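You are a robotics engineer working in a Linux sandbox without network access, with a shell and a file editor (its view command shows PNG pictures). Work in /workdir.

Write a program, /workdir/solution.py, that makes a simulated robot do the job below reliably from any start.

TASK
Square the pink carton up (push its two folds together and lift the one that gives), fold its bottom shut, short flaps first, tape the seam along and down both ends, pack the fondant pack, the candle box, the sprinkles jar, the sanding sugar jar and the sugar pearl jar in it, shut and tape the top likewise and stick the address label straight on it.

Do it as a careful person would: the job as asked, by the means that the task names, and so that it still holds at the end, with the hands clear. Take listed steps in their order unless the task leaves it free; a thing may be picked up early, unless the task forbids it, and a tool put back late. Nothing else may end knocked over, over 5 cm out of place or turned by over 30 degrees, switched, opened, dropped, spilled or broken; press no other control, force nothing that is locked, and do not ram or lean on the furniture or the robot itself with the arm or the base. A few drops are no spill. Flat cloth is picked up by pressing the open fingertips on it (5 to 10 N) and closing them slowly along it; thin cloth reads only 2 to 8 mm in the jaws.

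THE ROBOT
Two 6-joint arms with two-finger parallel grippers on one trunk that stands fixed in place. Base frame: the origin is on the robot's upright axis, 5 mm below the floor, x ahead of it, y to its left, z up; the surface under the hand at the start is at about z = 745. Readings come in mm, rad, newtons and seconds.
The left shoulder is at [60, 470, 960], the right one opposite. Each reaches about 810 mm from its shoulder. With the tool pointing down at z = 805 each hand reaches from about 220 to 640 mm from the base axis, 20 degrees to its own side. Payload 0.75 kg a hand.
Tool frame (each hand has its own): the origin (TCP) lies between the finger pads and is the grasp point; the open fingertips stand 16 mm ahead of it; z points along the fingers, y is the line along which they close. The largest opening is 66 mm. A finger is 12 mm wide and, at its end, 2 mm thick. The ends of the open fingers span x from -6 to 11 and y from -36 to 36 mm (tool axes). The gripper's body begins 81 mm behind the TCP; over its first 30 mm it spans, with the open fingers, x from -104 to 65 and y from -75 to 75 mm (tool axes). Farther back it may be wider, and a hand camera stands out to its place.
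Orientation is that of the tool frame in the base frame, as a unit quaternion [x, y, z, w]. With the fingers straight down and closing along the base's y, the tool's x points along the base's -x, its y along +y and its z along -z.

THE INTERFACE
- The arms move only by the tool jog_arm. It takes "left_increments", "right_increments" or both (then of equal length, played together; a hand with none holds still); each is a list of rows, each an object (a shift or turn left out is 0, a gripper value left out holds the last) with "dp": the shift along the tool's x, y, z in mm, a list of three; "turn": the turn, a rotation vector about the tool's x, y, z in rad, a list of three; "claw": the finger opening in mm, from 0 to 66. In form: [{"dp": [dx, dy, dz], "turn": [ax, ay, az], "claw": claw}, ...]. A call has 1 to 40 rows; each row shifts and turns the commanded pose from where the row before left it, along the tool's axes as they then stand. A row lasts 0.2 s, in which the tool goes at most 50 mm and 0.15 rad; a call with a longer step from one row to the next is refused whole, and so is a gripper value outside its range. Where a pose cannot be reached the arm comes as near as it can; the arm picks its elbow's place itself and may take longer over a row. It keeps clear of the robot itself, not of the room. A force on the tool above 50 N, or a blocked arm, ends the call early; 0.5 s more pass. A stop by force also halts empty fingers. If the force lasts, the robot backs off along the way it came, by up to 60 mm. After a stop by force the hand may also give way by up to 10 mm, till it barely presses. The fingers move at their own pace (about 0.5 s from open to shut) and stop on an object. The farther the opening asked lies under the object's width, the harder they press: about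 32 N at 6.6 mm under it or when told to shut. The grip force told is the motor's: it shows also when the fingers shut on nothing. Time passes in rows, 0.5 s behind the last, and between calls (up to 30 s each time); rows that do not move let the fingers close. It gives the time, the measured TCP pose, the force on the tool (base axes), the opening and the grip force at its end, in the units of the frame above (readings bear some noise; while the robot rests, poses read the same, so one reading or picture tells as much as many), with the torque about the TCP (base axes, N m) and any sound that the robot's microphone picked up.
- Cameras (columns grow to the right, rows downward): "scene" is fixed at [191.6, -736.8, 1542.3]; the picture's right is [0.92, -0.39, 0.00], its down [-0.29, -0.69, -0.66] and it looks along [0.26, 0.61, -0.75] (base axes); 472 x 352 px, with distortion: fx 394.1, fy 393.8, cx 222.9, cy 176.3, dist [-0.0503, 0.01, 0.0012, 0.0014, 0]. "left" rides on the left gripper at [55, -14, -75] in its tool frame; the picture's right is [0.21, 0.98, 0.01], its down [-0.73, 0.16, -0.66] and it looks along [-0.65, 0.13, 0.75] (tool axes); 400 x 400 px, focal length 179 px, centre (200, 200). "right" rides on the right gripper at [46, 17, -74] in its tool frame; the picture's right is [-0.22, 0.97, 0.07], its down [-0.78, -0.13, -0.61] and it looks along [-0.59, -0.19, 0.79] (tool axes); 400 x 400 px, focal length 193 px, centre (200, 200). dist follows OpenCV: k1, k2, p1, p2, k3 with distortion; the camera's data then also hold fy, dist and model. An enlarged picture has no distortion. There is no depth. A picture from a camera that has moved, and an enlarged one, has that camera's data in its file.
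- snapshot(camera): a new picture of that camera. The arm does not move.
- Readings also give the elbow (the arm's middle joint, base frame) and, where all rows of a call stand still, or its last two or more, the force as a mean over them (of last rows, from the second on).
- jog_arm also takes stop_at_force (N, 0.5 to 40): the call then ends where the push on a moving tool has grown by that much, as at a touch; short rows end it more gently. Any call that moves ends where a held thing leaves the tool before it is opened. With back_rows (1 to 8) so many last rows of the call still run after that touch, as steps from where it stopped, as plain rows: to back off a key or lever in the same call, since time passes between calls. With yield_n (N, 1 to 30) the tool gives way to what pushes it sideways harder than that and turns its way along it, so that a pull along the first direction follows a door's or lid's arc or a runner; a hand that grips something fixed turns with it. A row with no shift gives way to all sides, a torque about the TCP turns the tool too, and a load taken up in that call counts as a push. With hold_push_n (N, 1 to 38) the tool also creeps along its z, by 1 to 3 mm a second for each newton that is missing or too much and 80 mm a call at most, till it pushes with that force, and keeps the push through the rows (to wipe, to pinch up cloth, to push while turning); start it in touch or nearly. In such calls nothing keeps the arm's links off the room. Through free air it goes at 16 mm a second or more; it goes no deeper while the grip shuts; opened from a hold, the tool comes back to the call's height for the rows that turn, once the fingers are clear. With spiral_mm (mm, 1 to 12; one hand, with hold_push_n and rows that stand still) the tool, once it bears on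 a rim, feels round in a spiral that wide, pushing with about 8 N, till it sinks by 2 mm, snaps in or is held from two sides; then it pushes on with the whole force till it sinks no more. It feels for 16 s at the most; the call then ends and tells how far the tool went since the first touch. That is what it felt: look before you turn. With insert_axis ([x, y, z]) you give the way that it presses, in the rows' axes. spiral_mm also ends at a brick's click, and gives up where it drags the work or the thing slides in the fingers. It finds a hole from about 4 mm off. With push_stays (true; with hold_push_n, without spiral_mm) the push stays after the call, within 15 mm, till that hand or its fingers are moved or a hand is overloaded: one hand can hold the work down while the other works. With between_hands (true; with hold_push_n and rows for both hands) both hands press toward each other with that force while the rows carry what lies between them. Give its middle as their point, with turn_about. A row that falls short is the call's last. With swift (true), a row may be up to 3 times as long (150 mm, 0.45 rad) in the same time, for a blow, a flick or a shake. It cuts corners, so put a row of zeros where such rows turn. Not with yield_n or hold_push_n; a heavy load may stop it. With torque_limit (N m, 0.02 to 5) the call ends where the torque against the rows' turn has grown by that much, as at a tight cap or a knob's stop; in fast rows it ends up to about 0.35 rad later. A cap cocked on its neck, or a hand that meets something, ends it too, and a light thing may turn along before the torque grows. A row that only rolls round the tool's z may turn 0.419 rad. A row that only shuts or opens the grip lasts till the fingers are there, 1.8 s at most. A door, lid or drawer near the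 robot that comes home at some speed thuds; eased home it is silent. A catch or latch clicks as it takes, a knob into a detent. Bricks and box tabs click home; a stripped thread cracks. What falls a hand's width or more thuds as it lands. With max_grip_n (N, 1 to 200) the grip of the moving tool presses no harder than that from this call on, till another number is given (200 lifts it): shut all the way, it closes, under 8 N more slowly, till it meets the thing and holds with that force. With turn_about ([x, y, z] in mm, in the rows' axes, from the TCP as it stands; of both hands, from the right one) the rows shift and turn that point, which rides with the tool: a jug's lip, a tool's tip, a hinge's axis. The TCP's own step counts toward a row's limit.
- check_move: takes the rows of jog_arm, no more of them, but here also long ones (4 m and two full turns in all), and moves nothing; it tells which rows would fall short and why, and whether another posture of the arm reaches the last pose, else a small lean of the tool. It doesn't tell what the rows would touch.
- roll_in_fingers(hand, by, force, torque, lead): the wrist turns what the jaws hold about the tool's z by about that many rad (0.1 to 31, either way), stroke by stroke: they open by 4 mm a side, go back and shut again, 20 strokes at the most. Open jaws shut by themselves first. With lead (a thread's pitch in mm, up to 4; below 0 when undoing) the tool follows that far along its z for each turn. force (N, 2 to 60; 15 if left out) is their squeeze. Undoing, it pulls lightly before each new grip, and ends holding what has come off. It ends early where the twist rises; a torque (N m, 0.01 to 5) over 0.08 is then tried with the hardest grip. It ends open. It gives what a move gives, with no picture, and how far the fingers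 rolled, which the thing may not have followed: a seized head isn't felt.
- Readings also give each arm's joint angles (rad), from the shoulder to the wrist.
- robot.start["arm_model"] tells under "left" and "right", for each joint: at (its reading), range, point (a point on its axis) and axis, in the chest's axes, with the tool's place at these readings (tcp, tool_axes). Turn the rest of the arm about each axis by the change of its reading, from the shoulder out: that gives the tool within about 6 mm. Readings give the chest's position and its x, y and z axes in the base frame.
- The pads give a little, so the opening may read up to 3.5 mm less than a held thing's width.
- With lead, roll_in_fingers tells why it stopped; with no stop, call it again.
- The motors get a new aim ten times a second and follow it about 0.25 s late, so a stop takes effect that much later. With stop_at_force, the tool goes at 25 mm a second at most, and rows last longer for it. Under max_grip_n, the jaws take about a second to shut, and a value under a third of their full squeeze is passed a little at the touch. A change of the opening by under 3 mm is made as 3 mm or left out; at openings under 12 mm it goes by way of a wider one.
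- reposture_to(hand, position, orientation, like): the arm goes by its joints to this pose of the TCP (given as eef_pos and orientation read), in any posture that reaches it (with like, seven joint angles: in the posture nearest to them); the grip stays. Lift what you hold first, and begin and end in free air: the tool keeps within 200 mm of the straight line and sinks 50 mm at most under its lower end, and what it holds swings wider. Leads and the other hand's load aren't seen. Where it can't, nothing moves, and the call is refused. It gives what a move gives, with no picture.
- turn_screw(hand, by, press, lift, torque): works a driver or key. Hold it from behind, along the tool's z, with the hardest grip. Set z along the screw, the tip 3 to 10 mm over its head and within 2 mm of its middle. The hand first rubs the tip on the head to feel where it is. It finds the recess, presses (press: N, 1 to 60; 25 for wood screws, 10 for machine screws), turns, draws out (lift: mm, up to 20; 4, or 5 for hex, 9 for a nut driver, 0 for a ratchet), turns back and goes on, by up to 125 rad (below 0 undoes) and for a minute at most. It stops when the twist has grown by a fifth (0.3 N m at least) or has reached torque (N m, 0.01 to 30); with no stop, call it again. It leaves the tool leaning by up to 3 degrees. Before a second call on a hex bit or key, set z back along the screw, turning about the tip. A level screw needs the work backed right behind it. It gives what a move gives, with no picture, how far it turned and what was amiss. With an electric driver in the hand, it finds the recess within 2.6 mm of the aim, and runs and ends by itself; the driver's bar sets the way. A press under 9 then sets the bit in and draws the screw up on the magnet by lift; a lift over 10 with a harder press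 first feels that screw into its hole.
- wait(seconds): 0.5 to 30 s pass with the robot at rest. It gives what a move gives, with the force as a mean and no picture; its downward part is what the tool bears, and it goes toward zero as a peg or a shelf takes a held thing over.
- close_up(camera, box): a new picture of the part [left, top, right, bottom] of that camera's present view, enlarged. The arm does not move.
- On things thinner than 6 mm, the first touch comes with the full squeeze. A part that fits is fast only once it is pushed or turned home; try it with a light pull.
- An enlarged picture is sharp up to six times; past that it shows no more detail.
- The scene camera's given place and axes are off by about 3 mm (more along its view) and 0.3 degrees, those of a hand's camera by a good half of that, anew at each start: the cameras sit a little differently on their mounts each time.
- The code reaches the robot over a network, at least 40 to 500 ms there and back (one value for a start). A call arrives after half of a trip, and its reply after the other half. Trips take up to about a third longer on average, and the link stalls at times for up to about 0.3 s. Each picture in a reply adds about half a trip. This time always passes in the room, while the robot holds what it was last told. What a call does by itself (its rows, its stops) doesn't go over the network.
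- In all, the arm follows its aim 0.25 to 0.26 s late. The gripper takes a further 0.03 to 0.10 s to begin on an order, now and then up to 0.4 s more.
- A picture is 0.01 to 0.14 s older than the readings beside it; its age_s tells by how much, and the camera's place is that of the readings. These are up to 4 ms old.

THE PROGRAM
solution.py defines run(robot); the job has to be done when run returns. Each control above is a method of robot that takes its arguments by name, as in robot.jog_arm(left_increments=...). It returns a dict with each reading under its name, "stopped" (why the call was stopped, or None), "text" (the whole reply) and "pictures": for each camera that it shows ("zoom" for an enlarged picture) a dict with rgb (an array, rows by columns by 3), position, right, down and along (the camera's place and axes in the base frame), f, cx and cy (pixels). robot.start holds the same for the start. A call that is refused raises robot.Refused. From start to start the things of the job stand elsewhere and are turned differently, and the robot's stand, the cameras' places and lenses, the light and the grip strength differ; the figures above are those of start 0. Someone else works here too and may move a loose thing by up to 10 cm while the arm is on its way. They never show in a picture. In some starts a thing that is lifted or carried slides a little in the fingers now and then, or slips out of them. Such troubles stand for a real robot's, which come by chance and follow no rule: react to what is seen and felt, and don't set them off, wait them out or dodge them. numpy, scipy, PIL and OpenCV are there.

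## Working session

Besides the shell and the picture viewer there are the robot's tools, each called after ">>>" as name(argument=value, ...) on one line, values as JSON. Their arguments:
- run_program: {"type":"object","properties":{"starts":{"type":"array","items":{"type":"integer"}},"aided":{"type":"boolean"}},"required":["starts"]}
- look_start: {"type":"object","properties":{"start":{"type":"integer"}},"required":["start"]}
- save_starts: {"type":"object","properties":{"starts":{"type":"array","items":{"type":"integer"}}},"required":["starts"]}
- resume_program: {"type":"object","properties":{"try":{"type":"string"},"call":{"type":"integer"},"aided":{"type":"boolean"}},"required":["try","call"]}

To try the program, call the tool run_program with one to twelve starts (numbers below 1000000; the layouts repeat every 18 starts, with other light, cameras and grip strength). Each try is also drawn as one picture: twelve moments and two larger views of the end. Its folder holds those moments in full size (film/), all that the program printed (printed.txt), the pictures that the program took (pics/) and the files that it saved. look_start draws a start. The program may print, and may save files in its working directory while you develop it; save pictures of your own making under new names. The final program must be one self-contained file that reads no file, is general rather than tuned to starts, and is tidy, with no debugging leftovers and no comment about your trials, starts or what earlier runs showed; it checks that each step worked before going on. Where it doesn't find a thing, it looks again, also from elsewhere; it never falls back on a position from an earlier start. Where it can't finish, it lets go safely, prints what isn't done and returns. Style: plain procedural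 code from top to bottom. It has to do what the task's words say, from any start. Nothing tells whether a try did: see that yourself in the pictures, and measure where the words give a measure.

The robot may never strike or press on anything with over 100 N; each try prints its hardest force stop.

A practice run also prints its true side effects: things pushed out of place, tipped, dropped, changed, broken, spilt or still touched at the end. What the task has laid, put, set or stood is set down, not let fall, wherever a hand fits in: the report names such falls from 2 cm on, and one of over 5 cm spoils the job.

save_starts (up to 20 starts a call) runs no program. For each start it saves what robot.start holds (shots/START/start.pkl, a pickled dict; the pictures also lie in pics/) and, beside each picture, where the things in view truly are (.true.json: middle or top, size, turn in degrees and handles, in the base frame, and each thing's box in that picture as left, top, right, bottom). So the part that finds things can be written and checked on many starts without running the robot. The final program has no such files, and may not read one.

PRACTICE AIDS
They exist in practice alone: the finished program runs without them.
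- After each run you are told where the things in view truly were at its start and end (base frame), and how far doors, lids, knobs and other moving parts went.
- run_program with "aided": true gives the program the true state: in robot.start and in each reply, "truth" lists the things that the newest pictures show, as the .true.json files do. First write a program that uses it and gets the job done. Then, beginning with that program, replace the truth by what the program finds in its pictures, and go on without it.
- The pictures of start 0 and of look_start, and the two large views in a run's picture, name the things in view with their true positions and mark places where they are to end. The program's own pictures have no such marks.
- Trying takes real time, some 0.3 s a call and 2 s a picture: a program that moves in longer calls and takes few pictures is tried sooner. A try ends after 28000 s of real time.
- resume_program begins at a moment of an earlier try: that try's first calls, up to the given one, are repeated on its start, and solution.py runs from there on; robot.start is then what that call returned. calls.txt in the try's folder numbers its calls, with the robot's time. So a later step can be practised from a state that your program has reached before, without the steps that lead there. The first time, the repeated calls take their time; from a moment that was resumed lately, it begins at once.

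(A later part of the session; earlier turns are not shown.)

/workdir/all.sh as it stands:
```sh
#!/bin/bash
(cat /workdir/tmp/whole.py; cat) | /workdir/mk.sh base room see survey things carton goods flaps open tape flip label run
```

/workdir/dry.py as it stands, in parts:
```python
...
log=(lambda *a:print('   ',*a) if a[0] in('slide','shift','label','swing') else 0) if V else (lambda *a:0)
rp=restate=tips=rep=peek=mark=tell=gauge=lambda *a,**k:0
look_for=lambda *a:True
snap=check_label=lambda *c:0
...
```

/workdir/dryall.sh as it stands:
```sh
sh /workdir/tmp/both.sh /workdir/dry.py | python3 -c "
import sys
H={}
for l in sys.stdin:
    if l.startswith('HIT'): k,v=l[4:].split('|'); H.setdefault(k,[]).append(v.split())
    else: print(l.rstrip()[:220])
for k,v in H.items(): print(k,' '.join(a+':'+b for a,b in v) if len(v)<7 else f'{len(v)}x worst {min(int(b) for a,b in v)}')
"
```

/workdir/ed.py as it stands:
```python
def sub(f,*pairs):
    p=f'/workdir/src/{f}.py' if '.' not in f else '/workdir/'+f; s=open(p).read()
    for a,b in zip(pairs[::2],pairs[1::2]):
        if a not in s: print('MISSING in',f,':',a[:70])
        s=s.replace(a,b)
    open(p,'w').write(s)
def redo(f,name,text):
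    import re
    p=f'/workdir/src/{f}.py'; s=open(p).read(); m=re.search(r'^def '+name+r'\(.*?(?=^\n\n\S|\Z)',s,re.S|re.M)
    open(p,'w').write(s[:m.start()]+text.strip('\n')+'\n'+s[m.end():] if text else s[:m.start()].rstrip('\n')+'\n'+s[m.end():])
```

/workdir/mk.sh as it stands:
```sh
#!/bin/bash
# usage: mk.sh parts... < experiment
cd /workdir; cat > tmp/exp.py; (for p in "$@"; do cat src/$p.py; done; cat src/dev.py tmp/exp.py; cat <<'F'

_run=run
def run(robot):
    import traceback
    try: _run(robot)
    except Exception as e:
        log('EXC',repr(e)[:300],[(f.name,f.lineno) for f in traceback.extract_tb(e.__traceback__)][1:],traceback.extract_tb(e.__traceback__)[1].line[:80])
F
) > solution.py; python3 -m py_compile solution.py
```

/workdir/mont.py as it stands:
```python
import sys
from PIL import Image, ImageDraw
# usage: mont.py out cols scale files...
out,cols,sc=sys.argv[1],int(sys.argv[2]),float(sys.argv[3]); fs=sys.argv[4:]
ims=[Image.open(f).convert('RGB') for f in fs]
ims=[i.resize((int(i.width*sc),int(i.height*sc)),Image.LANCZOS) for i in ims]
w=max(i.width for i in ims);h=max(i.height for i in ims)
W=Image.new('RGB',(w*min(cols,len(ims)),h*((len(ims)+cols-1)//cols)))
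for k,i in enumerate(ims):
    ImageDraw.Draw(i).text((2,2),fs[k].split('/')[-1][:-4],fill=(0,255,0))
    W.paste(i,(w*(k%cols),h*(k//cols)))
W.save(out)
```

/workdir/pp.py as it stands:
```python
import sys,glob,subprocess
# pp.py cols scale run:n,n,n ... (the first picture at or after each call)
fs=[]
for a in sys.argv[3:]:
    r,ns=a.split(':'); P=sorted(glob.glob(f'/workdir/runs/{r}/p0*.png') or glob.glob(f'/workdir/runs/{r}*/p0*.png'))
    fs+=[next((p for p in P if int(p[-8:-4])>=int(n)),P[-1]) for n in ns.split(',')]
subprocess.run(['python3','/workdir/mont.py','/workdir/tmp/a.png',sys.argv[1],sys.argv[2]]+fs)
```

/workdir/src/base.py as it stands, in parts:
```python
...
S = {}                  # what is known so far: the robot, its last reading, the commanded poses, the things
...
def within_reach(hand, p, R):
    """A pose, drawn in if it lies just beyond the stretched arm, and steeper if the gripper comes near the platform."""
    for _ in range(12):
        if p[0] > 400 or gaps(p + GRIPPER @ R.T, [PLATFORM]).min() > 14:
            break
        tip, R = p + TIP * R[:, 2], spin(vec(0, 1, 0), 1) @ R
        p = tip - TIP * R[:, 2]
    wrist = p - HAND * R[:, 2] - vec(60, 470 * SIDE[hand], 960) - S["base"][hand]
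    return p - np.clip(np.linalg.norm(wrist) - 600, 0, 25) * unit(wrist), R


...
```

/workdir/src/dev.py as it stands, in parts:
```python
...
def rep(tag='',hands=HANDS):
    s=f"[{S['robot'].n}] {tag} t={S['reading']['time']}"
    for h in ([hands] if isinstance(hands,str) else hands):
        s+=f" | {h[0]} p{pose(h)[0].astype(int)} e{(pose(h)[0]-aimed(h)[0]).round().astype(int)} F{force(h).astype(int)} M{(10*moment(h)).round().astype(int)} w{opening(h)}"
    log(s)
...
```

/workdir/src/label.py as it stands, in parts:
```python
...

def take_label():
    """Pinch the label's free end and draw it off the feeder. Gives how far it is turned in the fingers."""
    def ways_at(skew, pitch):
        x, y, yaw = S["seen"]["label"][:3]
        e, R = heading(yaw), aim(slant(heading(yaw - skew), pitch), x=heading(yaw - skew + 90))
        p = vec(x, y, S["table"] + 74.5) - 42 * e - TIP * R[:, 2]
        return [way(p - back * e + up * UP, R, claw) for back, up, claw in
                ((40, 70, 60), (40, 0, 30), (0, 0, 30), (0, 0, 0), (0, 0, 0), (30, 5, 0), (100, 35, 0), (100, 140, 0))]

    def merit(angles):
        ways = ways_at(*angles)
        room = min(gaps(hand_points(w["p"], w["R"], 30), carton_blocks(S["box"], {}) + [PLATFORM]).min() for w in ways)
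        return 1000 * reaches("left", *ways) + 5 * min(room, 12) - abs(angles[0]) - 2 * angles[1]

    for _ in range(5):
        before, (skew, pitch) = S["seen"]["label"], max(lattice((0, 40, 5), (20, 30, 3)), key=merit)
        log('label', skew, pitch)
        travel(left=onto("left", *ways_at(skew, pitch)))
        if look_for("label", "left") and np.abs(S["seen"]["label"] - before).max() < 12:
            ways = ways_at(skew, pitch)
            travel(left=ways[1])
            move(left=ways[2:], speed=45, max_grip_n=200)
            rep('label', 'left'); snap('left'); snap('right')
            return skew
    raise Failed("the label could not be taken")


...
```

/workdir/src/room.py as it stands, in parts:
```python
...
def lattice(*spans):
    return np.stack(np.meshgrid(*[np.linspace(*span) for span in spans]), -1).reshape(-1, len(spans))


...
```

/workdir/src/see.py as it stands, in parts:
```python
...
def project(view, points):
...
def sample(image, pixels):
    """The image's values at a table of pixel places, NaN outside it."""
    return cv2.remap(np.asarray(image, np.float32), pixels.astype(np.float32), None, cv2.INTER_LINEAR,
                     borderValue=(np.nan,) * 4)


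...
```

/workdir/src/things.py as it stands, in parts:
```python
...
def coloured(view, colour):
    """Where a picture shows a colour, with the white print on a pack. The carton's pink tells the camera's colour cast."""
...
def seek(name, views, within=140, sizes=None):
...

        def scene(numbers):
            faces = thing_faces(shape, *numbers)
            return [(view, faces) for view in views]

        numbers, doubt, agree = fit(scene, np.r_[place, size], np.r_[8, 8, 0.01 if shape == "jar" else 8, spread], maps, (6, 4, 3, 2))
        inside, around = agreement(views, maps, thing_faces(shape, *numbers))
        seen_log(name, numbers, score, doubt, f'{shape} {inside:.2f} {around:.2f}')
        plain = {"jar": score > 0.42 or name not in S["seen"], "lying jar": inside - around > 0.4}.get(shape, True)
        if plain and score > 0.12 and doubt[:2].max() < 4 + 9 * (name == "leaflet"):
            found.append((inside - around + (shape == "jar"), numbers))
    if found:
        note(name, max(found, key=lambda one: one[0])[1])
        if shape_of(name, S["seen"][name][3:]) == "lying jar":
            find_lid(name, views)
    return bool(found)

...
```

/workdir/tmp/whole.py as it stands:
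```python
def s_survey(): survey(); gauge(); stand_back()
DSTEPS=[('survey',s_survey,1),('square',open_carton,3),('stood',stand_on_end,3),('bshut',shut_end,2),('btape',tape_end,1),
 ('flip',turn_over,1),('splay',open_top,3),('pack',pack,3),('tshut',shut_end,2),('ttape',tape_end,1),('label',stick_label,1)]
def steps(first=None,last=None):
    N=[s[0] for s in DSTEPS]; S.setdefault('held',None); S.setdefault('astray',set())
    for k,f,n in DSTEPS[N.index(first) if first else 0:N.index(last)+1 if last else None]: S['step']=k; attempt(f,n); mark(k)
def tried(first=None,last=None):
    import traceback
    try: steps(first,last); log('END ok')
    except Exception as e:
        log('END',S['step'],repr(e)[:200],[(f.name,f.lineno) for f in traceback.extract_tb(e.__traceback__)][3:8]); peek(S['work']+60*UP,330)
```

```bash
cd /workdir && cat runs/*/log.txt | grep -c "\] gun t="; grep -l "MARK survey" runs/*/log.txt | xargs grep -c "\] gun t=" | grep -v ":0" | sed 's/.*_start//; s/\/.*:/ /' | awk '{a[$1]+=$2} END{for(k in a) printf "%s:%s ",k,a[k]}'; echo;  grep -l "MARK survey" runs/*/log.txt | xargs grep -c "\] grip " | grep -v ":0" | sed 's/.*_start//; s/\/.*:/ /' | awk '{a[$1]+=$2} END{for(k in a) printf "%s:%s ",k,a[k]}'; echo; grep -h -A6 "^\[364\] grip" runs/127_start12/log.txt | cut -c1-150;  grep -h -A9 "^\[433\] grip" runs/131_start8/log.txt | cut -c1-150; grep "held gun" runs/1[23][17]*/log.txt | sed 's/runs.//; s/.log.txt:.*held gun//; s/err.*\]//' | awk '{printf "%s; ",$0}' | sed 's/  */ /g'
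```

```text
64
0:4 1:3 2:3 3:5 4:2 5:2 6:3 7:2 8:2 9:2 10:1 11:1 12:5 13:2 14:2 15:2 16:1 
0:28 1:29 2:20 3:32 4:17 5:34 7:14 8:16 9:12 10:25 11:3 12:17 13:14 14:11 15:15 16:5 
[364] grip red jar t=594.7 | l p[351 228 804] e[-1  0 -1] F[0 0 2] M[-2  0  0] w44.2
  [365] stopped in row 3 (left hand): the held thing left the tool; the commanded pose is now the measured one
[372] carton [ 417. -227.  -15.   89.  -49.  -53.  -46.  -51.] err [-0.4  0.  -0.1] 90 in 0.80 out 0.00 [59 68 78]
[372]  TRUE fbf=90 rbf=90 btf=-53 ftf=-50 ltf=-46 rtf=-48 bw=90 lw=90 rw=90 carton:[ 390 -301  794] y165 t90
[377] seen red jar [356. 226. -90.] err [ 1.4 -3.5  0. ] sc 0.82 [0.1 0.1] [193 211]
[380] grip red jar t=617.0 | l p[356 226 805] e[1 1 0] F[ 3 -2  3] M[2 0 0] w44.2
shift red jar left 87 [324.6  39.7 806. ]
[433] grip red jar t=818.0 | l p[398 171 808] e[ 1  0 -1] F[-1  1  2] M[-1 -1  1] w45.5
shift red jar left 86 [324.6  39.7 811.2]
  [435] stopped in row 4 (left hand): the held thing left the tool; the commanded pose is now the measured one
[436] put t=824.6 | l p[325  36 885] e[0 0 0] F[ 0 -1  3] M[ 0  1 -1] w0.0
[444] restate left [  0 -22  39   5 -26   8] [  0 -18   1   3  -2   4]
[447] restate left [  0 -40  45   0 -29  -4] [  0 -28  -8   0   3  -2]
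[450] seen red jar [329.  92. -90.] err [-26.9 -32.3   0. ] sc 0.18 [0.2 0.3] jar 0.18 0.02
[450] seen red jar [356. 123.  49.] err [ 0.  -1.7  0. ] sc 0.87 [0.1 0.1] lying jar 0.97 0.05
lid 0.0 0.7765408
[455] carton [ 418. -222.  -15.   92.  -53.  -59.  -47.  -55.] err [ 1.6 -0.8  0.3] 87 in 0.80 out 0.01 [66 63 94]
127_start12 [ -3.1 17.8 -15.6] 29; 127_start12 [ 1.9 -0.2 0. ] 25; 127_start12 [ 2.2 -1.2 1.3] 26; 127_start12 [ 1.9 -2.5 1.6] 23; 127_start12 [-4.6 -2.3 2.8] 26; 127_start13 [5.1 6.6 1.2] 24; 127_start13 [4.3 6. 1.8] 27; 127_start13 [ 4.6 1.5 -0.8] 23; 127_start13 [2.4 1.7 4.2] 24; 127_start14 [ 0.3 -0.1 0.1] 29; 127_start14 [-1.4 -2.2 3.6] 31; 127_start14 [-0.1 1.3 1.2] 30; 127_start14 [-3.5 -0.8 5.4] 34; 127_start7 [ 2.4 7.3 -2.2] 35; 127_start7 [-4. 5.8 4.9] 35; 127_start7 [1.8 1.7 0.7] 33; 127_start7 [-4.7 0.8 8.6] 33; 127_start9 [ 2.5 1.4 -0.5] 29; 127_start9 [-2.8 0.9 9.4] 32; 127_start9 [2.6 1. 0.8] 27; 127_start9 [-1.8 1.2 6.8] 30; 131_start1 [1.7 2.9 1.5] 22; 131_start1 [-1.1 2. 9.1] 31; 131_start1 [2.3 3.2 1. ] 24; 131_start1 [-0.5 2.6 8.8] 32; 131_start10 [2.9 1.4 0.5] 26; 131_start10 [2.9 0.1 2.8] 26; 131_start15 [7.2 1.7 0.7] 31; 131_start15 [7. 1. 1.6] 31; 131_start15 [ 3.5 5.5 -0.5] 30; 131_start15 [7.4 2.9 1.6] 31; 131_start16 [ 3.2 1.5 -1.8] 27; 131_start16 [-8.3 -0.2 17.1] 2; 131_start2 [ 3.3 -1.6 -0.5] 29; 131_start2 [ 0.5 -2.1 2.5] 30; 131_start2 [-1.4 -3.9 -0.1] 27; 131_start2 [-3. -5.8 3.8] 28; 131_start2 [ 4.4 0.7 -0.8] 30; 131_start2 [-3.4 1.7 3. ] 31; 131_start3 [ 3.2 -0.1 1.1] 20; 131_start3 [ 2.2 -1.2 6.3] 22; 131_start5 [ 0.6 -1.5 -1.2] 19; 131_start5 [ 0.2 -1.8 -0.4] 21; 131_start8 [6. 3.9 1.1] 27; 131_start8 [-1.1 6.4 2.6] 27; 131_start8 [ 0.8 2.3 -2.7] 25; 131_start8 [-3.3 0.1 4.7] 28; 
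```

```bash
cd /workdir && a=""; for s in 1 8 15; do n=$(grep "\] label t=" runs/131_start$s/log.txt | sed 's/^\[\([0-9]*\)\].*/\1/'); a="$a 131_start$s:$((n+1)),$((n+2))"; grep "\] label t=" runs/131_start$s/log.txt; done; python3 pp.py 6 0.6 $a; cat > tmp/e.py <<'E'
from ed import *
sub('things','''"lying jar": inside - around > 0.4}''','''"lying jar": inside - around > 0.4, "gun": inside > 0.45}''')
E
PYTHONPATH=. python3 tmp/e.py; grep -h "seen gun" runs/131*/log.txt | awk '{printf "%s ",$(NF-1)}'; grep -h "seen label" runs/131*/log.txt | awk '{printf "L%s ",$(NF-1)}';  grep -h "seen fond\|seen cand" runs/131*/log.txt | awk '{print $(NF-1)}' | sort -n | head -5 | tr '\n' ' '
```

```text
[668] label t=1188.8 | l p[307 110 959] e[0 0 1] F[ 0  0 -5] M[-2  0  0] w0.0
[719] label t=1332.4 | l p[434  50 960] e[ 1 -2  0] F[ 0  1 -7] M[ 0  1 -1] w0.0
[648] label t=1102.0 | l p[436  61 951] e[ 0 -1 -2] F[ 0  0 -5] M[ 0 -1  1] w0.0
0.86 0.87 0.76 0.86 0.85 0.83 0.79 0.78 0.78 0.71 0.81 0.87 0.83 L0.94 L0.86 L0.90 L0.85 0.87 0.87 0.87 0.89 0.89 
```

View /workdir/tmp/a.png

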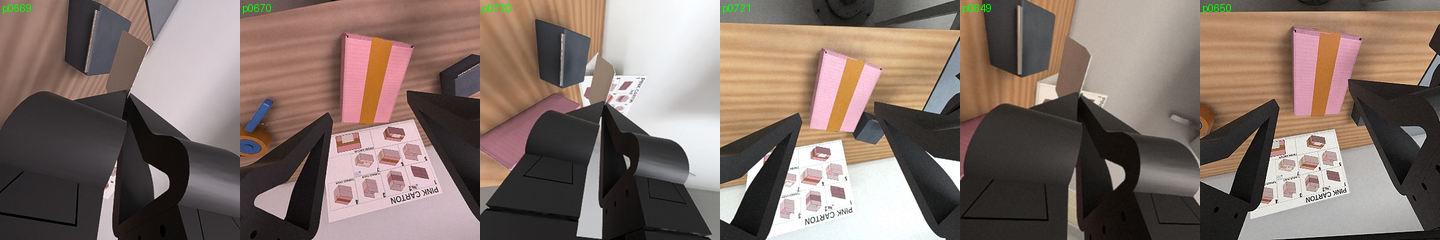

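```bash
cd /workdir && cat > tmp/e.py <<'E'
from ed import *
sub('things','''        plain = {"jar": score > 0.42 or name not in S["seen"], "lying jar": inside - around > 0.4, "gun": inside > 0.45}.get(shape, True)
        if plain and''','''        plain = {"jar": score > 0.42, "lying jar": inside - around > 0.4}.get(shape, inside > 0.35)
        if (plain or name not in S["seen"]) and''')
sub('label','''            rep('label', 'left'); snap('left'); snap('right')
            return skew
''','''            if feeder_is_bare():
                return skew
''','''def take_label():''','''def feeder_is_bare():
    view, feeder = snap("left"), S["things"]["label"]
    top = feeder["centre"] + lattice((-20, 35, 8), (-30, 30, 8), (37, 0, 1)) @ feeder["axes"].T
    log('feeder', np.nansum(sample(coloured(view, "white"), project(view, top[None]))))
    return np.nansum(sample(coloured(view, "white"), project(view, top[None]))) < 0.4 * len(top)


def take_label():''')
sub('dry.py','look_for=lambda','look_for=feeder_is_bare=lambda')
E
PYTHONPATH=. python3 tmp/e.py; echo "def run(robot): dev_begin(robot); tried()" | ./all.sh; sh dryall.sh 2>&1 | grep -v "hold_seam l carton"
```

```text
10 WORK [ 355. -165.  744.] -10.5
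pack:pick l label  1:-8
ttape:roll r platform  12x worst -22
ttape:roll_tape r platform  1:0 10:-30 14:-3 15:-3 17:-2
splay:splay l q5  10:-1
ttape:hold_seam l platform  10:-3
ttape:roll l platform  10:-3
ttape:roll_tape l platform  10:-3
ttape:lift_left_hand l platform  10:-3
pack:pick r carton  11:-2
tshut:fold_right_flap l platform  14:0
pack:put l blue jar  16:0
```

```bash
cd /workdir && cat > tmp/e.py <<'E'
from ed import *
sub('base','if p[0] > 400 or gaps','if p[0] > 400 or R[0, 2] < 0.4 or gaps')
E
PYTHONPATH=. python3 tmp/e.py; echo "def run(robot): dev_begin(robot); tried()" | ./all.sh; sh dryall.sh 2>&1 | grep -v "hold_seam l carton"
```

```text
10 WORK [ 355. -165.  744.] -10.5
pack:pick l label  1:-8
ttape:roll r platform  16x worst -12
ttape:roll_tape r platform  12x worst -9
splay:splay l q5  10:-1
ttape:hold_seam l platform  10:-3
ttape:roll l platform  10:-3
ttape:roll_tape l platform  10:-3
ttape:lift_left_hand l platform  10:-3
pack:pick r carton  11:-2
tshut:fold_right_flap l platform  14:0
pack:put l blue jar  16:0
```

```bash
cd /workdir && cat > tmp/e.py <<'E'
from ed import *
sub('base','if p[0] > 400 or R[0, 2] < 0.4 or gaps','if hand == "right" or p[0] > 400 or R[0, 2] < 0.4 or gaps','if the gripper comes','if the left gripper comes')
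E
PYTHONPATH=. python3 tmp/e.py; echo "def run(robot): dev_begin(robot); tried()" | ./all.sh; python3 -W ignore dry.py 1 10 14 15 17 | grep "r platform"; grep -l "out of reach" runs/1[23]*/log.txt
```

```text
HIT ttape:roll r platform | 1 -10
HIT ttape:roll_tape r platform | 1 -6
HIT ttape:roll r platform | 10 -1
HIT ttape:roll r platform | 14 -12
HIT ttape:roll_tape r platform | 14 -9
HIT ttape:roll r platform | 15 -12
HIT ttape:roll_tape r platform | 15 -9
HIT ttape:roll r platform | 17 -11
HIT ttape:roll_tape r platform | 17 -7
runs/131_start10/log.txt
runs/134_start16/log.txt
```

>>> run_program(starts=[5,10,21,34,29,35,24,22], aided=true)

```text
start 5: the program ran to its end; ended at 1306 s after 663 calls; force stops 0; side effects: none; picture: runs/135_start5/film.png
truly, at the start (base frame, mm): fondant pack middle [351.0, 80.0, 756.0], turned 67.0 degrees; pink carton inside top [488.0, -233.0, 820.0], turned -129.0 degrees; candle box middle [327.0, -70.0, 753.0], turned -95.0 degrees; sprinkles jar middle [473.0, -67.0, 778.0], turned -144.0 degrees; sanding sugar jar middle [361.0, 177.0, 778.0], turned -167.0 degrees; sugar pearl jar middle [435.0, 39.0, 778.0], turned 125.0 degrees; address label middle [580.0, -49.0, 817.0], turned -101.0 degrees; pink carton back wall middle [428.0, -378.0, 752.0], turned to 178.0 degrees (shut 90.0, open 0.0); pink carton right wall middle [406.0, -405.0, 746.0], turned to 2.0 degrees (shut 90.0, open 0.0); pink carton back bottom flap middle [359.0, -322.0, 752.0], turned to 0.0 degrees (shut 90.0, open 0.0); pink carton back top flap middle [498.0, -434.0, 752.0], turned to 0.0 degrees (shut 90.0, open 0.0); pink carton right bottom flap middle [340.0, -352.0, 746.0], turned to -0.0 degrees (shut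 90.0, open 0.0); pink carton right top flap middle [472.0, -458.0, 746.0], turned to -0.0 degrees (shut 90.0, open 0.0); pink carton front bottom flap middle [454.0, -205.0, 743.0], turned to 0.0 degrees (shut 90.0, open 0.0); pink carton left wall middle [545.0, -234.0, 750.0], turned to 2.0 degrees (shut 90.0, open 0.0); pink carton front top flap middle [592.0, -317.0, 743.0], turned to 0.0 degrees (shut 90.0, open 0.0)
truly, at the end (base frame, mm): pink carton middle [407.0, -242.0, 794.0], turned 168.0 degrees; address label middle [429.0, -162.0, 846.0], turned -101.0 degrees; pink carton front top flap middle [415.0, -204.0, 844.0], turned to 90.2 degrees (shut 90.0, open 0.0); pink carton right top flap middle [350.0, -150.0, 841.0], turned to 89.9 degrees (shut 90.0, open 0.0); pink carton back top flap middle [429.0, -129.0, 844.0], turned to 90.3 degrees (shut 90.0, open 0.0); pink carton back wall middle [438.0, -91.0, 794.0], turned to 90.8 degrees (shut 90.0, open 0.0); pink carton right wall middle [313.0, -142.0, 794.0], turned to 89.2 degrees (shut 90.0, open 0.0); pink carton left top flap middle [494.0, -183.0, 841.0], turned to 89.9 degrees (shut 90.0, open 0.0); pink carton right bottom flap middle [350.0, -150.0, 747.0], turned to 89.7 degrees (shut 90.0, open 0.0); pink carton left wall middle [531.0, -190.0, 794.0], turned to 89.2 degrees (shut 90.0, open 0.0); label feeder middle [606.0, -54.0, 779.0], turned -101.0 degrees; blue tape gun middle [466.0, -620.0, 771.0], turned -23.0 degrees
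truly, parts that move: pink carton back wall turns from 90 (shut) to 0 (open) degrees: 178 at the start, 45 to 178 on the way, 90.8 at the end; pink carton right wall turns from 90 (shut) to 0 (open) degrees: 2 at the start, 2 to 135 on the way, 89.2 at the end; pink carton back bottom flap turns from 90 (shut) to 0 (open) degrees: 0 at the start, -2.5 to 90.3 on the way, 90 at the end; pink carton back top flap turns from 90 (shut) to 0 (open) degrees: 0 at the start, -109.6 to 90.3 on the way, 90.3 at the end; pink carton right bottom flap turns from 90 (shut) to 0 (open) degrees: -0 at the start, -0 to 156.1 on the way, 89.7 at the end; pink carton right top flap turns from 90 (shut) to 0 (open) degrees: -0 at the start, -101.4 to 103.9 on the way, 89.9 at the end; pink carton front bottom flap turns from 90 (shut) to 0 (open) degrees: 0 at the start, -1.4 to 90.3 on the way, 90 at the end; pink carton left wall turns from 90 (shut) to 0 (open) degrees: 2 at the start, 2 to 135 on the way, 89.2 at the end

start 10: the program ran to its end; ended at 1596 s after 743 calls; force stops 0; side effects: none; picture: runs/135_start10/film.png
truly, at the start (base frame, mm): pink carton middle [330.0, -201.0, 743.0], turned -78.0 degrees; fondant pack middle [323.0, 197.0, 757.0], turned 49.0 degrees; pink carton inside top [287.0, -211.0, 819.0], turned -78.0 degrees; candle box middle [306.0, 61.0, 753.0], turned -154.0 degrees; sprinkles jar middle [407.0, -33.0, 778.0], turned 4.0 degrees; sanding sugar jar middle [307.0, -49.0, 778.0], turned -102.0 degrees; sugar pearl jar middle [388.0, 42.0, 778.0], turned 39.0 degrees; address label middle [443.0, 152.0, 816.0], turned -95.0 degrees; pink carton back top flap middle [449.0, -329.0, 752.0], turned to 0.0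 degrees (shut 90.0, open 0.0); pink carton right top flap middle [453.0, -364.0, 745.0], turned to -0.0 degrees (shut 90.0, open 0.0); label feeder middle [469.0, 150.0, 778.0], turned -95.0 degrees; pink carton back wall middle [362.0, -348.0, 752.0], turned to 178.0 degrees (shut 90.0, open 0.0); pink carton right wall middle [370.0, -382.0, 745.0], turned to 2.0 degrees (shut 90.0, open 0.0); pink carton back bottom flap middle [275.0, -367.0, 752.0], turned to 0.0 degrees (shut 90.0, open 0.0); pink carton right bottom flap middle [287.0, -400.0, 745.0], turned to -0.0 degrees (shut 90.0, open 0.0); leaflet middle [656.0, -181.0, 874.0], turned -81.0 degrees
truly, at the end (base frame, mm): pink carton middle [350.0, -247.0, 793.0], turned 169.0 degrees; address label middle [362.0, -170.0, 846.0], turned -103.0 degrees; pink carton front top flap middle [357.0, -209.0, 844.0], turned to 90.2 degrees (shut 90.0, open 0.0); label feeder middle [470.0, 149.0, 778.0], turned -95.0 degrees; pink carton right top flap middle [290.0, -156.0, 840.0], turned to 89.9 degrees (shut 90.0, open 0.0); pink carton back top flap middle [366.0, -132.0, 844.0], turned to 90.3 degrees (shut 90.0, open 0.0); pink carton back wall middle [373.0, -95.0, 793.0], turned to 92.2 degrees (shut 90.0, open 0.0); pink carton left top flap middle [434.0, -185.0, 840.0], turned to 89.9 degrees (shut 90.0, open 0.0); pink carton right wall middle [252.0, -150.0, 793.0], turned to 87.8 degrees (shut 90.0, open 0.0); pink carton right bottom flap middle [290.0, -156.0, 746.0], turned to 89.7 degrees (shut 90.0, open 0.0); pink carton left wall middle [472.0, -191.0, 793.0], turned to 87.8 degrees (shut 90.0, open 0.0); blue tape gun middle [394.0, -628.0, 770.0], turned 55.0 degrees
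truly, parts that move: pink carton back top flap turns from 90 (shut) to 0 (open) degrees: 0 at the start, -110 to 90.3 on the way, 90.3 at the end; pink carton right top flap turns from 90 (shut) to 0 (open) degrees: -0 at the start, -94.4 to 103.3 on the way, 89.9 at the end; pink carton back wall turns from 90 (shut) to 0 (open) degrees: 178 at the start, 45 to 178 on the way, 92.2 at the end; pink carton right wall turns from 90 (shut) to 0 (open) degrees: 2 at the start, 2 to 135 on the way, 87.8 at the end; pink carton back bottom flap turns from 90 (shut) to 0 (open) degrees: 0 at the start, -0.4 to 90.3 on the way, 90 at the end; pink carton right bottom flap turns from 90 (shut) to 0 (open) degrees: -0 at the start, -0 to 155.5 on the way, 89.7 at the end; pink carton front bottom flap turns from 90 (shut) to 0 (open) degrees: 0 at the start, -1.4 to 90.4 on the way, 90 at the end; pink carton left bottom flap turns from 90 (shut) to 0 (open) degrees: 0 at the start, -0.1 to 104.2 on the way, 89.7 at the end

start 21: the program ran to its end; ended at 1475 s after 758 calls; force stops 12, the hardest at 70 N; side effects: none; picture: runs/135_start21/film.png
truly, at the start (base frame, mm): pink carton middle [387.0, -174.0, 737.0], turned -60.0 degrees; fondant pack middle [299.0, 43.0, 752.0], turned 70.0 degrees; pink carton inside top [348.0, -196.0, 814.0], turned -60.0 degrees; candle box middle [336.0, 198.0, 748.0], turned -94.0 degrees; sprinkles jar middle [394.0, 181.0, 772.0], turned 176.0 degrees; sanding sugar jar middle [403.0, 18.0, 772.0], turned 20.0 degrees; sugar pearl jar middle [532.0, -29.0, 772.0], turned 3.0 degrees; address label middle [538.0, 110.0, 811.0], turned -71.0 degrees; pink carton left bottom flap middle [296.0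, -186.0, 744.0], turned to 0.0 degrees (shut 90.0, open 0.0); pink carton left wall middle [369.0, -143.0, 744.0], turned to 2.0 degrees (shut 90.0, open 0.0); pink carton front bottom flap middle [310.0, -218.0, 737.0], turned to 0.0 degrees (shut 90.0, open 0.0); pink carton left top flap middle [443.0, -101.0, 744.0], turned to 0.0 degrees (shut 90.0, open 0.0); pink carton front top flap middle [464.0, -129.0, 737.0], turned to 0.0 degrees (shut 90.0, open 0.0); pink carton back bottom flap middle [385.0, -348.0, 747.0], turned to 0.0 degrees (shut 90.0, open 0.0); pink carton back wall middle [462.0, -304.0, 747.0], turned to 178.0 degrees (shut 90.0, open 0.0); label feeder middle [562.0, 119.0, 773.0], turned -71.0 degrees
truly, at the end (base frame, mm): pink carton middle [397.0, -241.0, 788.0], turned 162.0 degrees; sugar pearl jar middle [363.0, -111.0, 784.0], turned 107.0 degrees; address label middle [538.0, 110.0, 811.0], turned -71.0 degrees; pink carton front top flap middle [398.0, -236.0, 877.0], turned to 7.9 degrees (shut 90.0, open 0.0); pink carton back top flap middle [441.0, -96.0, 877.0], turned to 3.8 degrees (shut 90.0, open 0.0); pink carton right top flap middle [346.0, -143.0, 851.0], turned to 64.7 degrees (shut 90.0, open 0.0); label feeder middle [562.0, 119.0, 773.0], turned -71.0 degrees; pink carton back wall middle [442.0, -94.0, 788.0], turned to 91.2 degrees (shut 90.0, open 0.0); pink carton left top flap middle [490.0, -191.0, 843.0], turned to 78.2 degrees (shut 90.0, open 0.0); pink carton right wall middle [313.0, -132.0, 788.0], turned to 88.8 degrees (shut 90.0, open 0.0); pink carton front bottom flap middle [409.0, -204.0, 737.0], turned to 90.0 degrees (shut 90.0, open 0.0); pink carton left wall middle [526.0, -202.0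, 788.0], turned to 88.8 degrees (shut 90.0, open 0.0); blue tape gun middle [487.0, -594.0, 765.0], turned 51.0 degrees
truly, parts that move: pink carton left bottom flap turns from 90 (shut) to 0 (open) degrees: 0 at the start, -1.5 to 104.6 on the way, 89.7 at the end; pink carton left wall turns from 90 (shut) to 0 (open) degrees: 2 at the start, 2 to 133.3 on the way, 88.8 at the end; pink carton front bottom flap turns from 90 (shut) to 0 (open) degrees: 0 at the start, -5.7 to 90.6 on the way, 90 at the end; pink carton left top flap turns from 90 (shut) to 0 (open) degrees: 0 at the start, -93.5 to 105.4 on the way, 78.2 at the end; pink carton front top flap turns from 90 (shut) to 0 (open) degrees: 0 at the start, -101.7 to 51.8 on the way, 7.9 at the end; pink carton back bottom flap turns from 90 (shut) to 0 (open) degrees: 0 at the start, -1.1 to 90.5 on the way, 90 at the end; pink carton back wall turns from 90 (shut) to 0 (open) degrees: 178 at the start, 46.7 to 178 on the way, 91.2 at the end; pink carton right bottom flap turns from 90 (shut) to 0 (open) degrees: -0 at the start, -0 to 154.1 on the way, 89.7 at the end

start 34: the program ran to its end; ended at 1220 s after 686 calls; force stops 0; side effects: order fondant was dropped, not set down; fondant pack was let fall 15 cm into its place; picture: runs/135_start34/film.png
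truly, at the start (base frame, mm): pink carton middle [411.0, -195.0, 749.0], turned -95.0 degrees; fondant pack middle [431.0, 40.0, 764.0], turned -167.0 degrees; pink carton inside top [367.0, -191.0, 826.0], turned -95.0 degrees; candle box middle [553.0, 25.0, 759.0], turned 20.0 degrees; sprinkles jar middle [324.0, 0.0, 781.0], turned 46.0 degrees; sanding sugar jar middle [340.0, 153.0, 781.0], turned -125.0 degrees; sugar pearl jar middle [424.0, 273.0, 781.0], turned -120.0 degrees; address label middle [548.0, 162.0, 822.0], turned -95.0 degrees; pink carton left wall middle [414.0, -160.0, 755.0], turned to 2.0 degrees (shut 90.0, open 0.0); pink carton left bottom flap middle [330.0, -152.0, 755.0], turned to 0.0 degrees (shut 90.0, open 0.0); pink carton front bottom flap middle [323.0, -187.0, 749.0], turned to 0.0 degrees (shut 90.0, open 0.0); pink carton left top flap middle [499.0, -167.0, 755.0], turned to 0.0 degrees (shut 90.0, open 0.0); pink carton front top flap middle [500.0, -203.0, 749.0], turned to 0.0 degrees (shut 90.0, open 0.0); pink carton back wall middle [398.0, -344.0, 758.0], turned to 178.0 degrees (shut 90.0, open 0.0); pink carton back bottom flap middle [309.0, -336.0, 758.0], turned to 0.0 degrees (shut 90.0, open 0.0); pink carton back top flap middle [486.0, -352.0, 758.0], turned to 0.0 degrees (shut 90.0, open 0.0)
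truly, at the end (base frame, mm): pink carton middle [404.0, -254.0, 799.0], turned 165.0 degrees; address label middle [429.0, -156.0, 852.0], turned -103.0 degrees; pink carton front top flap middle [414.0, -217.0, 850.0], turned to 90.2 degrees (shut 90.0, open 0.0); pink carton right top flap middle [351.0, -159.0, 846.0], turned to 90.0 degrees (shut 90.0, open 0.0); pink carton back top flap middle [431.0, -141.0, 850.0], turned to 90.3 degrees (shut 90.0, open 0.0); pink carton back wall middle [441.0, -104.0, 799.0], turned to 91.5 degrees (shut 90.0, open 0.0); label feeder middle [574.0, 160.0, 785.0], turned -95.0 degrees; pink carton right wall middle [314.0, -149.0, 799.0], turned to 88.5 degrees (shut 90.0, open 0.0); pink carton left top flap middle [493.0, -199.0, 846.0], turned to 90.0 degrees (shut 90.0, open 0.0); pink carton left wall middle [530.0, -208.0, 799.0], turned to 88.5 degrees (shut 90.0, open 0.0)
truly, parts that move: pink carton left wall turns from 90 (shut) to 0 (open) degrees: 2 at the start, 2 to 135 on the way, 88.5 at the end; pink carton left bottom flap turns from 90 (shut) to 0 (open) degrees: 0 at the start, -0.8 to 104.4 on the way, 89.7 at the end; pink carton front bottom flap turns from 90 (shut) to 0 (open) degrees: 0 at the start, -1.3 to 90.4 on the way, 90 at the end; pink carton left top flap turns from 90 (shut) to 0 (open) degrees: 0 at the start, -92.2 to 108.8 on the way, 90 at the end; pink carton front top flap turns from 90 (shut) to 0 (open) degrees: 0 at the start, -100.9 to 90.3 on the way, 90.2 at the end; pink carton back wall turns from 90 (shut) to 0 (open) degrees: 178 at the start, 45 to 178 on the way, 91.5 at the end; pink carton back bottom flap turns from 90 (shut) to 0 (open) degrees: 0 at the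 start, -2.8 to 90.3 on the way, 90 at the end; pink carton back top flap turns from 90 (shut) to 0 (open) degrees: 0 at the start, -112.9 to 90.3 on the way, 90.3 at the end

start 29: the program ran to its end; ended at 1416 s after 732 calls; force stops 0; side effects: none; picture: runs/135_start29/film.png
truly, at the start (base frame, mm): pink carton middle [394.0, -224.0, 737.0], turned -74.0 degrees; fondant pack middle [418.0, 166.0, 751.0], turned -23.0 degrees; pink carton inside top [351.0, -237.0, 813.0], turned -74.0 degrees; candle box middle [319.0, -23.0, 747.0], turned -115.0 degrees; sprinkles jar middle [515.0, -63.0, 767.0], turned 27.0 degrees; sanding sugar jar middle [628.0, -69.0, 767.0], turned 148.0 degrees; sugar pearl jar middle [419.0, -7.0, 767.0], turned 147.0 degrees; address label middle [549.0, 86.0, 810.0], turned -110.0 degrees; pink carton back wall middle [435.0, -369.0, 746.0], turned to 178.0 degrees (shut 90.0, open 0.0); pink carton right wall middle [445.0, -402.0, 739.0], turned to 2.0 degrees (shut 90.0, open 0.0); pink carton back top flap middle [520.0, -344.0, 746.0], turned to 0.0 degrees (shut 90.0, open 0.0); pink carton back bottom flap middle [350.0, -393.0, 746.0], turned to 0.0 degrees (shut 90.0, open 0.0); label feeder middle [574.0, 78.0, 772.0], turned -110.0 degrees; pink carton right bottom flap middle [363.0, -426.0, 739.0], turned to -0.0 degrees (shut 90.0, open 0.0); pink carton left wall middle [384.0, -191.0, 743.0], turned to 2.0 degrees (shut 90.0, open 0.0); pink carton left top flap middle [466.0, -167.0, 743.0], turned to 0.0 degrees (shut 90.0, open 0.0)
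truly, at the end (base frame, mm): pink carton middle [409.0, -240.0, 787.0], turned 168.0 degrees; address label middle [436.0, -135.0, 840.0], turned -102.0 degrees; pink carton front top flap middle [417.0, -203.0, 838.0], turned to 90.2 degrees (shut 90.0, open 0.0); pink carton right top flap middle [351.0, -149.0, 834.0], turned to 90.0 degrees (shut 90.0, open 0.0); pink carton back top flap middle [430.0, -127.0, 838.0], turned to 90.3 degrees (shut 90.0, open 0.0); pink carton back wall middle [438.0, -89.0, 787.0], turned to 91.2 degrees (shut 90.0, open 0.0); pink carton right wall middle [314.0, -141.0, 787.0], turned to 88.8 degrees (shut 90.0, open 0.0); label feeder middle [574.0, 78.0, 772.0], turned -110.0 degrees; pink carton left top flap middle [495.0, -181.0, 834.0], turned to 90.0 degrees (shut 90.0, open 0.0); pink carton right bottom flap middle [351.0, -149.0, 740.0], turned to 89.7 degrees (shut 90.0, open 0.0); pink carton left wall middle [533.0, -188.0, 787.0], turned to 88.8 degrees (shut 90.0, open 0.0)
truly, parts that move: pink carton back wall turns from 90 (shut) to 0 (open) degrees: 178 at the start, 45 to 178 on the way, 91.2 at the end; pink carton right wall turns from 90 (shut) to 0 (open) degrees: 2 at the start, 2 to 135 on the way, 88.8 at the end; pink carton back top flap turns from 90 (shut) to 0 (open) degrees: 0 at the start, -113 to 90.3 on the way, 90.3 at the end; pink carton back bottom flap turns from 90 (shut) to 0 (open) degrees: 0 at the start, -1.7 to 90.3 on the way, 90 at the end; pink carton right bottom flap turns from 90 (shut) to 0 (open) degrees: -0 at the start, -0 to 157.6 on the way, 89.7 at the end; pink carton left wall turns from 90 (shut) to 0 (open) degrees: 2 at the start, 2 to 135 on the way, 88.8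 at the end; pink carton left top flap turns from 90 (shut) to 0 (open) degrees: 0 at the start, -92.6 to 110.9 on the way, 90 at the end; pink carton left bottom flap turns from 90 (shut) to 0 (open) degrees: 0 at the start, 0 to 104.9 on the way, 89.7 at the end

start 35: the program ran to its end; ended at 1049 s after 683 calls; force stops 0; side effects: order sugar was dropped, not set down; picture: runs/135_start35/film.png
truly, at the start (base frame, mm): pink carton middle [375.0, -167.0, 735.0], turned -69.0 degrees; fondant pack middle [277.0, 55.0, 749.0], turned -88.0 degrees; pink carton inside top [333.0, -182.0, 812.0], turned -69.0 degrees; candle box middle [285.0, 232.0, 746.0], turned 36.0 degrees; sprinkles jar middle [388.0, 296.0, 767.0], turned -170.0 degrees; sanding sugar jar middle [401.0, 43.0, 767.0], turned 103.0 degrees; sugar pearl jar middle [505.0, 5.0, 767.0], turned -114.0 degrees; address label middle [545.0, 165.0, 808.0], turned -98.0 degrees; pink carton left bottom flap middle [283.0, -164.0, 742.0], turned to 0.0 degrees (shut 90.0, open 0.0); pink carton left wall middle [363.0, -134.0, 742.0], turned to 2.0 degrees (shut 90.0, open 0.0); pink carton front bottom flap middle [292.0, -198.0, 735.0], turned to 0.0 degrees (shut 90.0, open 0.0); label feeder middle [570.0, 161.0, 771.0], turned -98.0 degrees; pink carton left top flap middle [442.0, -104.0, 742.0], turned to 0.0 degrees (shut 90.0, open 0.0); pink carton front top flap middle [458.0, -135.0, 735.0], turned to 0.0 degrees (shut 90.0, open 0.0); pink carton back bottom flap middle [345.0, -338.0, 744.0], turned to 0.0 degrees (shut 90.0, open 0.0); pink carton back wall middle [428.0, -307.0, 744.0], turned to 178.0 degrees (shut 90.0, open 0.0)
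truly, at the end (base frame, mm): pink carton middle [405.0, -303.0, 786.0], turned 165.0 degrees; fondant pack middle [422.0, -233.0, 753.0], turned -104.0 degrees; candle box middle [422.0, -237.0, 782.0], turned -105.0 degrees; sprinkles jar middle [476.0, -276.0, 774.0], turned 136.0 degrees; sanding sugar jar middle [452.0, 251.0, 755.0], turned 163.0 degrees; sugar pearl jar middle [419.0, 171.0, 767.0], turned -99.0 degrees; address label middle [545.0, 165.0, 808.0], turned -98.0 degrees; pink carton front top flap middle [398.0, -331.0, 861.0], turned to -50.3 degrees (shut 90.0, open 0.0); pink carton right top flap middle [287.0, -193.0, 858.0], turned to -48.7 degrees (shut 90.0, open 0.0); pink carton right wall middle [315.0, -199.0, 786.0], turned to 88.3 degrees (shut 90.0, open 0.0); pink carton right bottom flap middle [352.0, -208.0, 739.0], turned to 89.9 degrees (shut 90.0, open 0.0); pink carton front bottom flap middle [415.0, -266.0, 735.0], turned to 90.1 degrees (shut 90.0, open 0.0); pink carton left top flap middle [557.0, -262.0, 860.0], turned to -44.7 degrees (shut 90.0, open 0.0); pink carton back top flap middle [448.0, -124.0, 859.0], turned to -53.2 degrees (shut 90.0, open 0.0); label feeder middle [570.0, 161.0, 771.0], turned -98.0 degrees; pink carton back wall middle [440.0, -153.0, 786.0], turned to 91.7 degrees (shut 90.0, open 0.0)
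truly, parts that move: pink carton left bottom flap turns from 90 (shut) to 0 (open) degrees: 0 at the start, -0.3 to 105.2 on the way, 89.8 at the end; pink carton left wall turns from 90 (shut) to 0 (open) degrees: 2 at the start, 2 to 135 on the way, 88.3 at the end; pink carton front bottom flap turns from 90 (shut) to 0 (open) degrees: 0 at the start, -4.9 to 90.3 on the way, 90.1 at the end; pink carton left top flap turns from 90 (shut) to 0 (open) degrees: 0 at the start, -91.1 to 0 on the way, -44.7 at the end; pink carton front top flap turns from 90 (shut) to 0 (open) degrees: 0 at the start, -101 to 1.5 on the way, -50.3 at the end; pink carton back bottom flap turns from 90 (shut) to 0 (open) degrees: 0 at the start, -1.2 to 90.3 on the way, 90.2 at the end; pink carton back wall turns from 90 (shut) to 0 (open) degrees: 178 at the start, 45 to 178 on the way, 91.7 at the end; pink carton back top flap turns from 90 (shut) to 0 (open) degrees: 0 at the start, -106 to 1.5 on the way, -53.2 at the end

start 24: the program ran to its end; ended at 1165 s after 768 calls; force stops 0; side effects: none; picture: runs/135_start24/film.png
truly, at the start (base frame, mm): pink carton middle [432.0, -75.0, 740.0], turned -91.0 degrees; fondant pack middle [306.0, 216.0, 754.0], turned 5.0 degrees; pink carton inside top [387.0, -74.0, 817.0], turned -91.0 degrees; candle box middle [445.0, 245.0, 751.0], turned 86.0 degrees; sprinkles jar middle [333.0, 128.0, 772.0], turned -109.0 degrees; sanding sugar jar middle [458.0, 92.0, 772.0], turned 113.0 degrees; sugar pearl jar middle [368.0, 320.0, 772.0], turned 46.0 degrees; address label middle [582.0, 206.0, 813.0], turned -80.0 degrees; label feeder middle [608.0, 210.0, 776.0], turned -80.0 degrees; pink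 carton left bottom flap middle [348.0, -38.0, 747.0], turned to 0.0 degrees (shut 90.0, open 0.0); pink carton front bottom flap middle [343.0, -73.0, 740.0], turned to 0.0 degrees (shut 90.0, open 0.0); pink carton back bottom flap middle [339.0, -223.0, 749.0], turned to 0.0 degrees (shut 90.0, open 0.0); pink carton left wall middle [433.0, -40.0, 747.0], turned to 2.0 degrees (shut 90.0, open 0.0); pink carton right bottom flap middle [342.0, -258.0, 743.0], turned to -0.0 degrees (shut 90.0, open 0.0); pink carton back wall middle [428.0, -225.0, 749.0], turned to 178.0 degrees (shut 90.0, open 0.0); pink carton right wall middle [427.0, -261.0, 743.0], turned to 2.0 degrees (shut 90.0, open 0.0)
truly, at the end (base frame, mm): pink carton middle [404.0, -246.0, 791.0], turned 165.0 degrees; address label middle [434.0, -145.0, 843.0], turned -103.0 degrees; pink carton front top flap middle [413.0, -209.0, 841.0], turned to 90.2 degrees (shut 90.0, open 0.0); pink carton right top flap middle [350.0, -152.0, 837.0], turned to 90.0 degrees (shut 90.0, open 0.0); pink carton back top flap middle [430.0, -134.0, 841.0], turned to 90.3 degrees (shut 90.0, open 0.0); pink carton back wall middle [439.0, -97.0, 791.0], turned to 91.4 degrees (shut 90.0, open 0.0); pink carton right wall middle [313.0, -143.0, 791.0], turned to 88.6 degrees (shut 90.0, open 0.0); pink carton left top flap middle [493.0, -191.0, 837.0], turned to 90.0 degrees (shut 90.0, open 0.0); label feeder middle [608.0, 210.0, 776.0], turned -80.0 degrees; pink carton left wall middle [530.0, -200.0, 791.0], turned to 88.6 degrees (shut 90.0, open 0.0)
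truly, parts that move: pink carton left bottom flap turns from 90 (shut) to 0 (open) degrees: 0 at the start, 0 to 104.7 on the way, 89.7 at the end; pink carton front bottom flap turns from 90 (shut) to 0 (open) degrees: 0 at the start, -1.5 to 90.4 on the way, 90 at the end; pink carton back bottom flap turns from 90 (shut) to 0 (open) degrees: 0 at the start, -3.3 to 90.3 on the way, 90 at the end; pink carton left wall turns from 90 (shut) to 0 (open) degrees: 2 at the start, 2 to 135 on the way, 88.6 at the end; pink carton right bottom flap turns from 90 (shut) to 0 (open) degrees: -0 at the start, -0 to 157.3 on the way, 89.7 at the end; pink carton back wall turns from 90 (shut) to 0 (open) degrees: 178 at the start, 45 to 178 on the way, 91.4 at the end; pink carton right wall turns from 90 (shut) to 0 (open) degrees: 2 at the start, 2 to 135 on the way, 88.6 at the end; pink carton back top flap turns from 90 (shut) to 0 (open) degrees: 0 at the start, -113.2 to 90.3 on the way, 90.3 at the end

start 22: the program ran to its end; ended at 1681 s after 797 calls; force stops 0; side effects: none; picture: runs/135_start22/film.png
truly, at the start (base frame, mm): pink carton middle [414.0, -182.0, 746.0], turned -79.0 degrees; fondant pack middle [299.0, 8.0, 760.0], turned -133.0 degrees; pink carton inside top [370.0, -191.0, 822.0], turned -79.0 degrees; candle box middle [408.0, 293.0, 756.0], turned 60.0 degrees; sprinkles jar middle [382.0, 165.0, 778.0], turned 32.0 degrees; sanding sugar jar middle [376.0, 80.0, 778.0], turned 94.0 degrees; sugar pearl jar middle [280.0, 188.0, 778.0], turned -14.0 degrees; address label middle [525.0, 90.0, 819.0], turned -105.0 degrees; pink carton left bottom flap middle [324.0, -164.0, 752.0], turned to 0.0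 degrees (shut 90.0, open 0.0); pink carton left wall middle [407.0, -148.0, 752.0], turned to 2.0 degrees (shut 90.0, open 0.0); pink carton front bottom flap middle [327.0, -199.0, 746.0], turned to 0.0 degrees (shut 90.0, open 0.0); label feeder middle [551.0, 83.0, 781.0], turned -105.0 degrees; pink carton left top flap middle [490.0, -131.0, 752.0], turned to 0.0 degrees (shut 90.0, open 0.0); pink carton front top flap middle [501.0, -165.0, 746.0], turned to 0.0 degrees (shut 90.0, open 0.0); pink carton back bottom flap middle [356.0, -346.0, 755.0], turned to 0.0 degrees (shut 90.0, open 0.0); pink carton back wall middle [443.0, -329.0, 755.0], turned to 178.0 degrees (shut 90.0, open 0.0)
truly, at the end (base frame, mm): pink carton middle [406.0, -246.0, 796.0], turned 166.0 degrees; address label middle [431.0, -151.0, 849.0], turned -102.0 degrees; pink carton front top flap middle [415.0, -209.0, 847.0], turned to 90.2 degrees (shut 90.0, open 0.0); pink carton right top flap middle [351.0, -152.0, 843.0], turned to 90.0 degrees (shut 90.0, open 0.0); pink carton back top flap middle [430.0, -133.0, 847.0], turned to 90.3 degrees (shut 90.0, open 0.0); label feeder middle [550.0, 83.0, 781.0], turned -106.0 degrees; pink carton back wall middle [439.0, -96.0, 796.0], turned to 91.6 degrees (shut 90.0, open 0.0); pink carton right wall middle [314.0, -144.0, 796.0], turned to 88.4 degrees (shut 90.0, open 0.0); pink carton left top flap middle [494.0, -189.0, 843.0], turned to 90.0 degrees (shut 90.0, open 0.0); blue tape gun middle [491.0, -506.0, 773.0], turned 30.0 degrees; pink carton left wall middle [531.0, -197.0, 796.0], turned to 88.4 degrees (shut 90.0, open 0.0)
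truly, parts that move: pink carton left bottom flap turns from 90 (shut) to 0 (open) degrees: 0 at the start, -0.5 to 104.3 on the way, 89.7 at the end; pink carton left wall turns from 90 (shut) to 0 (open) degrees: 2 at the start, 2 to 135 on the way, 88.4 at the end; pink carton front bottom flap turns from 90 (shut) to 0 (open) degrees: 0 at the start, -1.4 to 90.4 on the way, 90 at the end; pink carton left top flap turns from 90 (shut) to 0 (open) degrees: 0 at the start, -93.7 to 107.6 on the way, 90 at the end; pink carton front top flap turns from 90 (shut) to 0 (open) degrees: 0 at the start, -103.2 to 90.3 on the way, 90.2 at the end; pink carton back bottom flap turns from 90 (shut) to 0 (open) degrees: 0 at the start, -6 to 90.4 on the way, 90 at the end; pink carton back wall turns from 90 (shut) to 0 (open) degrees: 178 at the start, 45 to 178 on the way, 91.6 at the end; pink carton back top flap turns from 90 (shut) to 0 (open) degrees: 0 at the start, -113.3 to 90.3 on the way, 90.3 at the end
```

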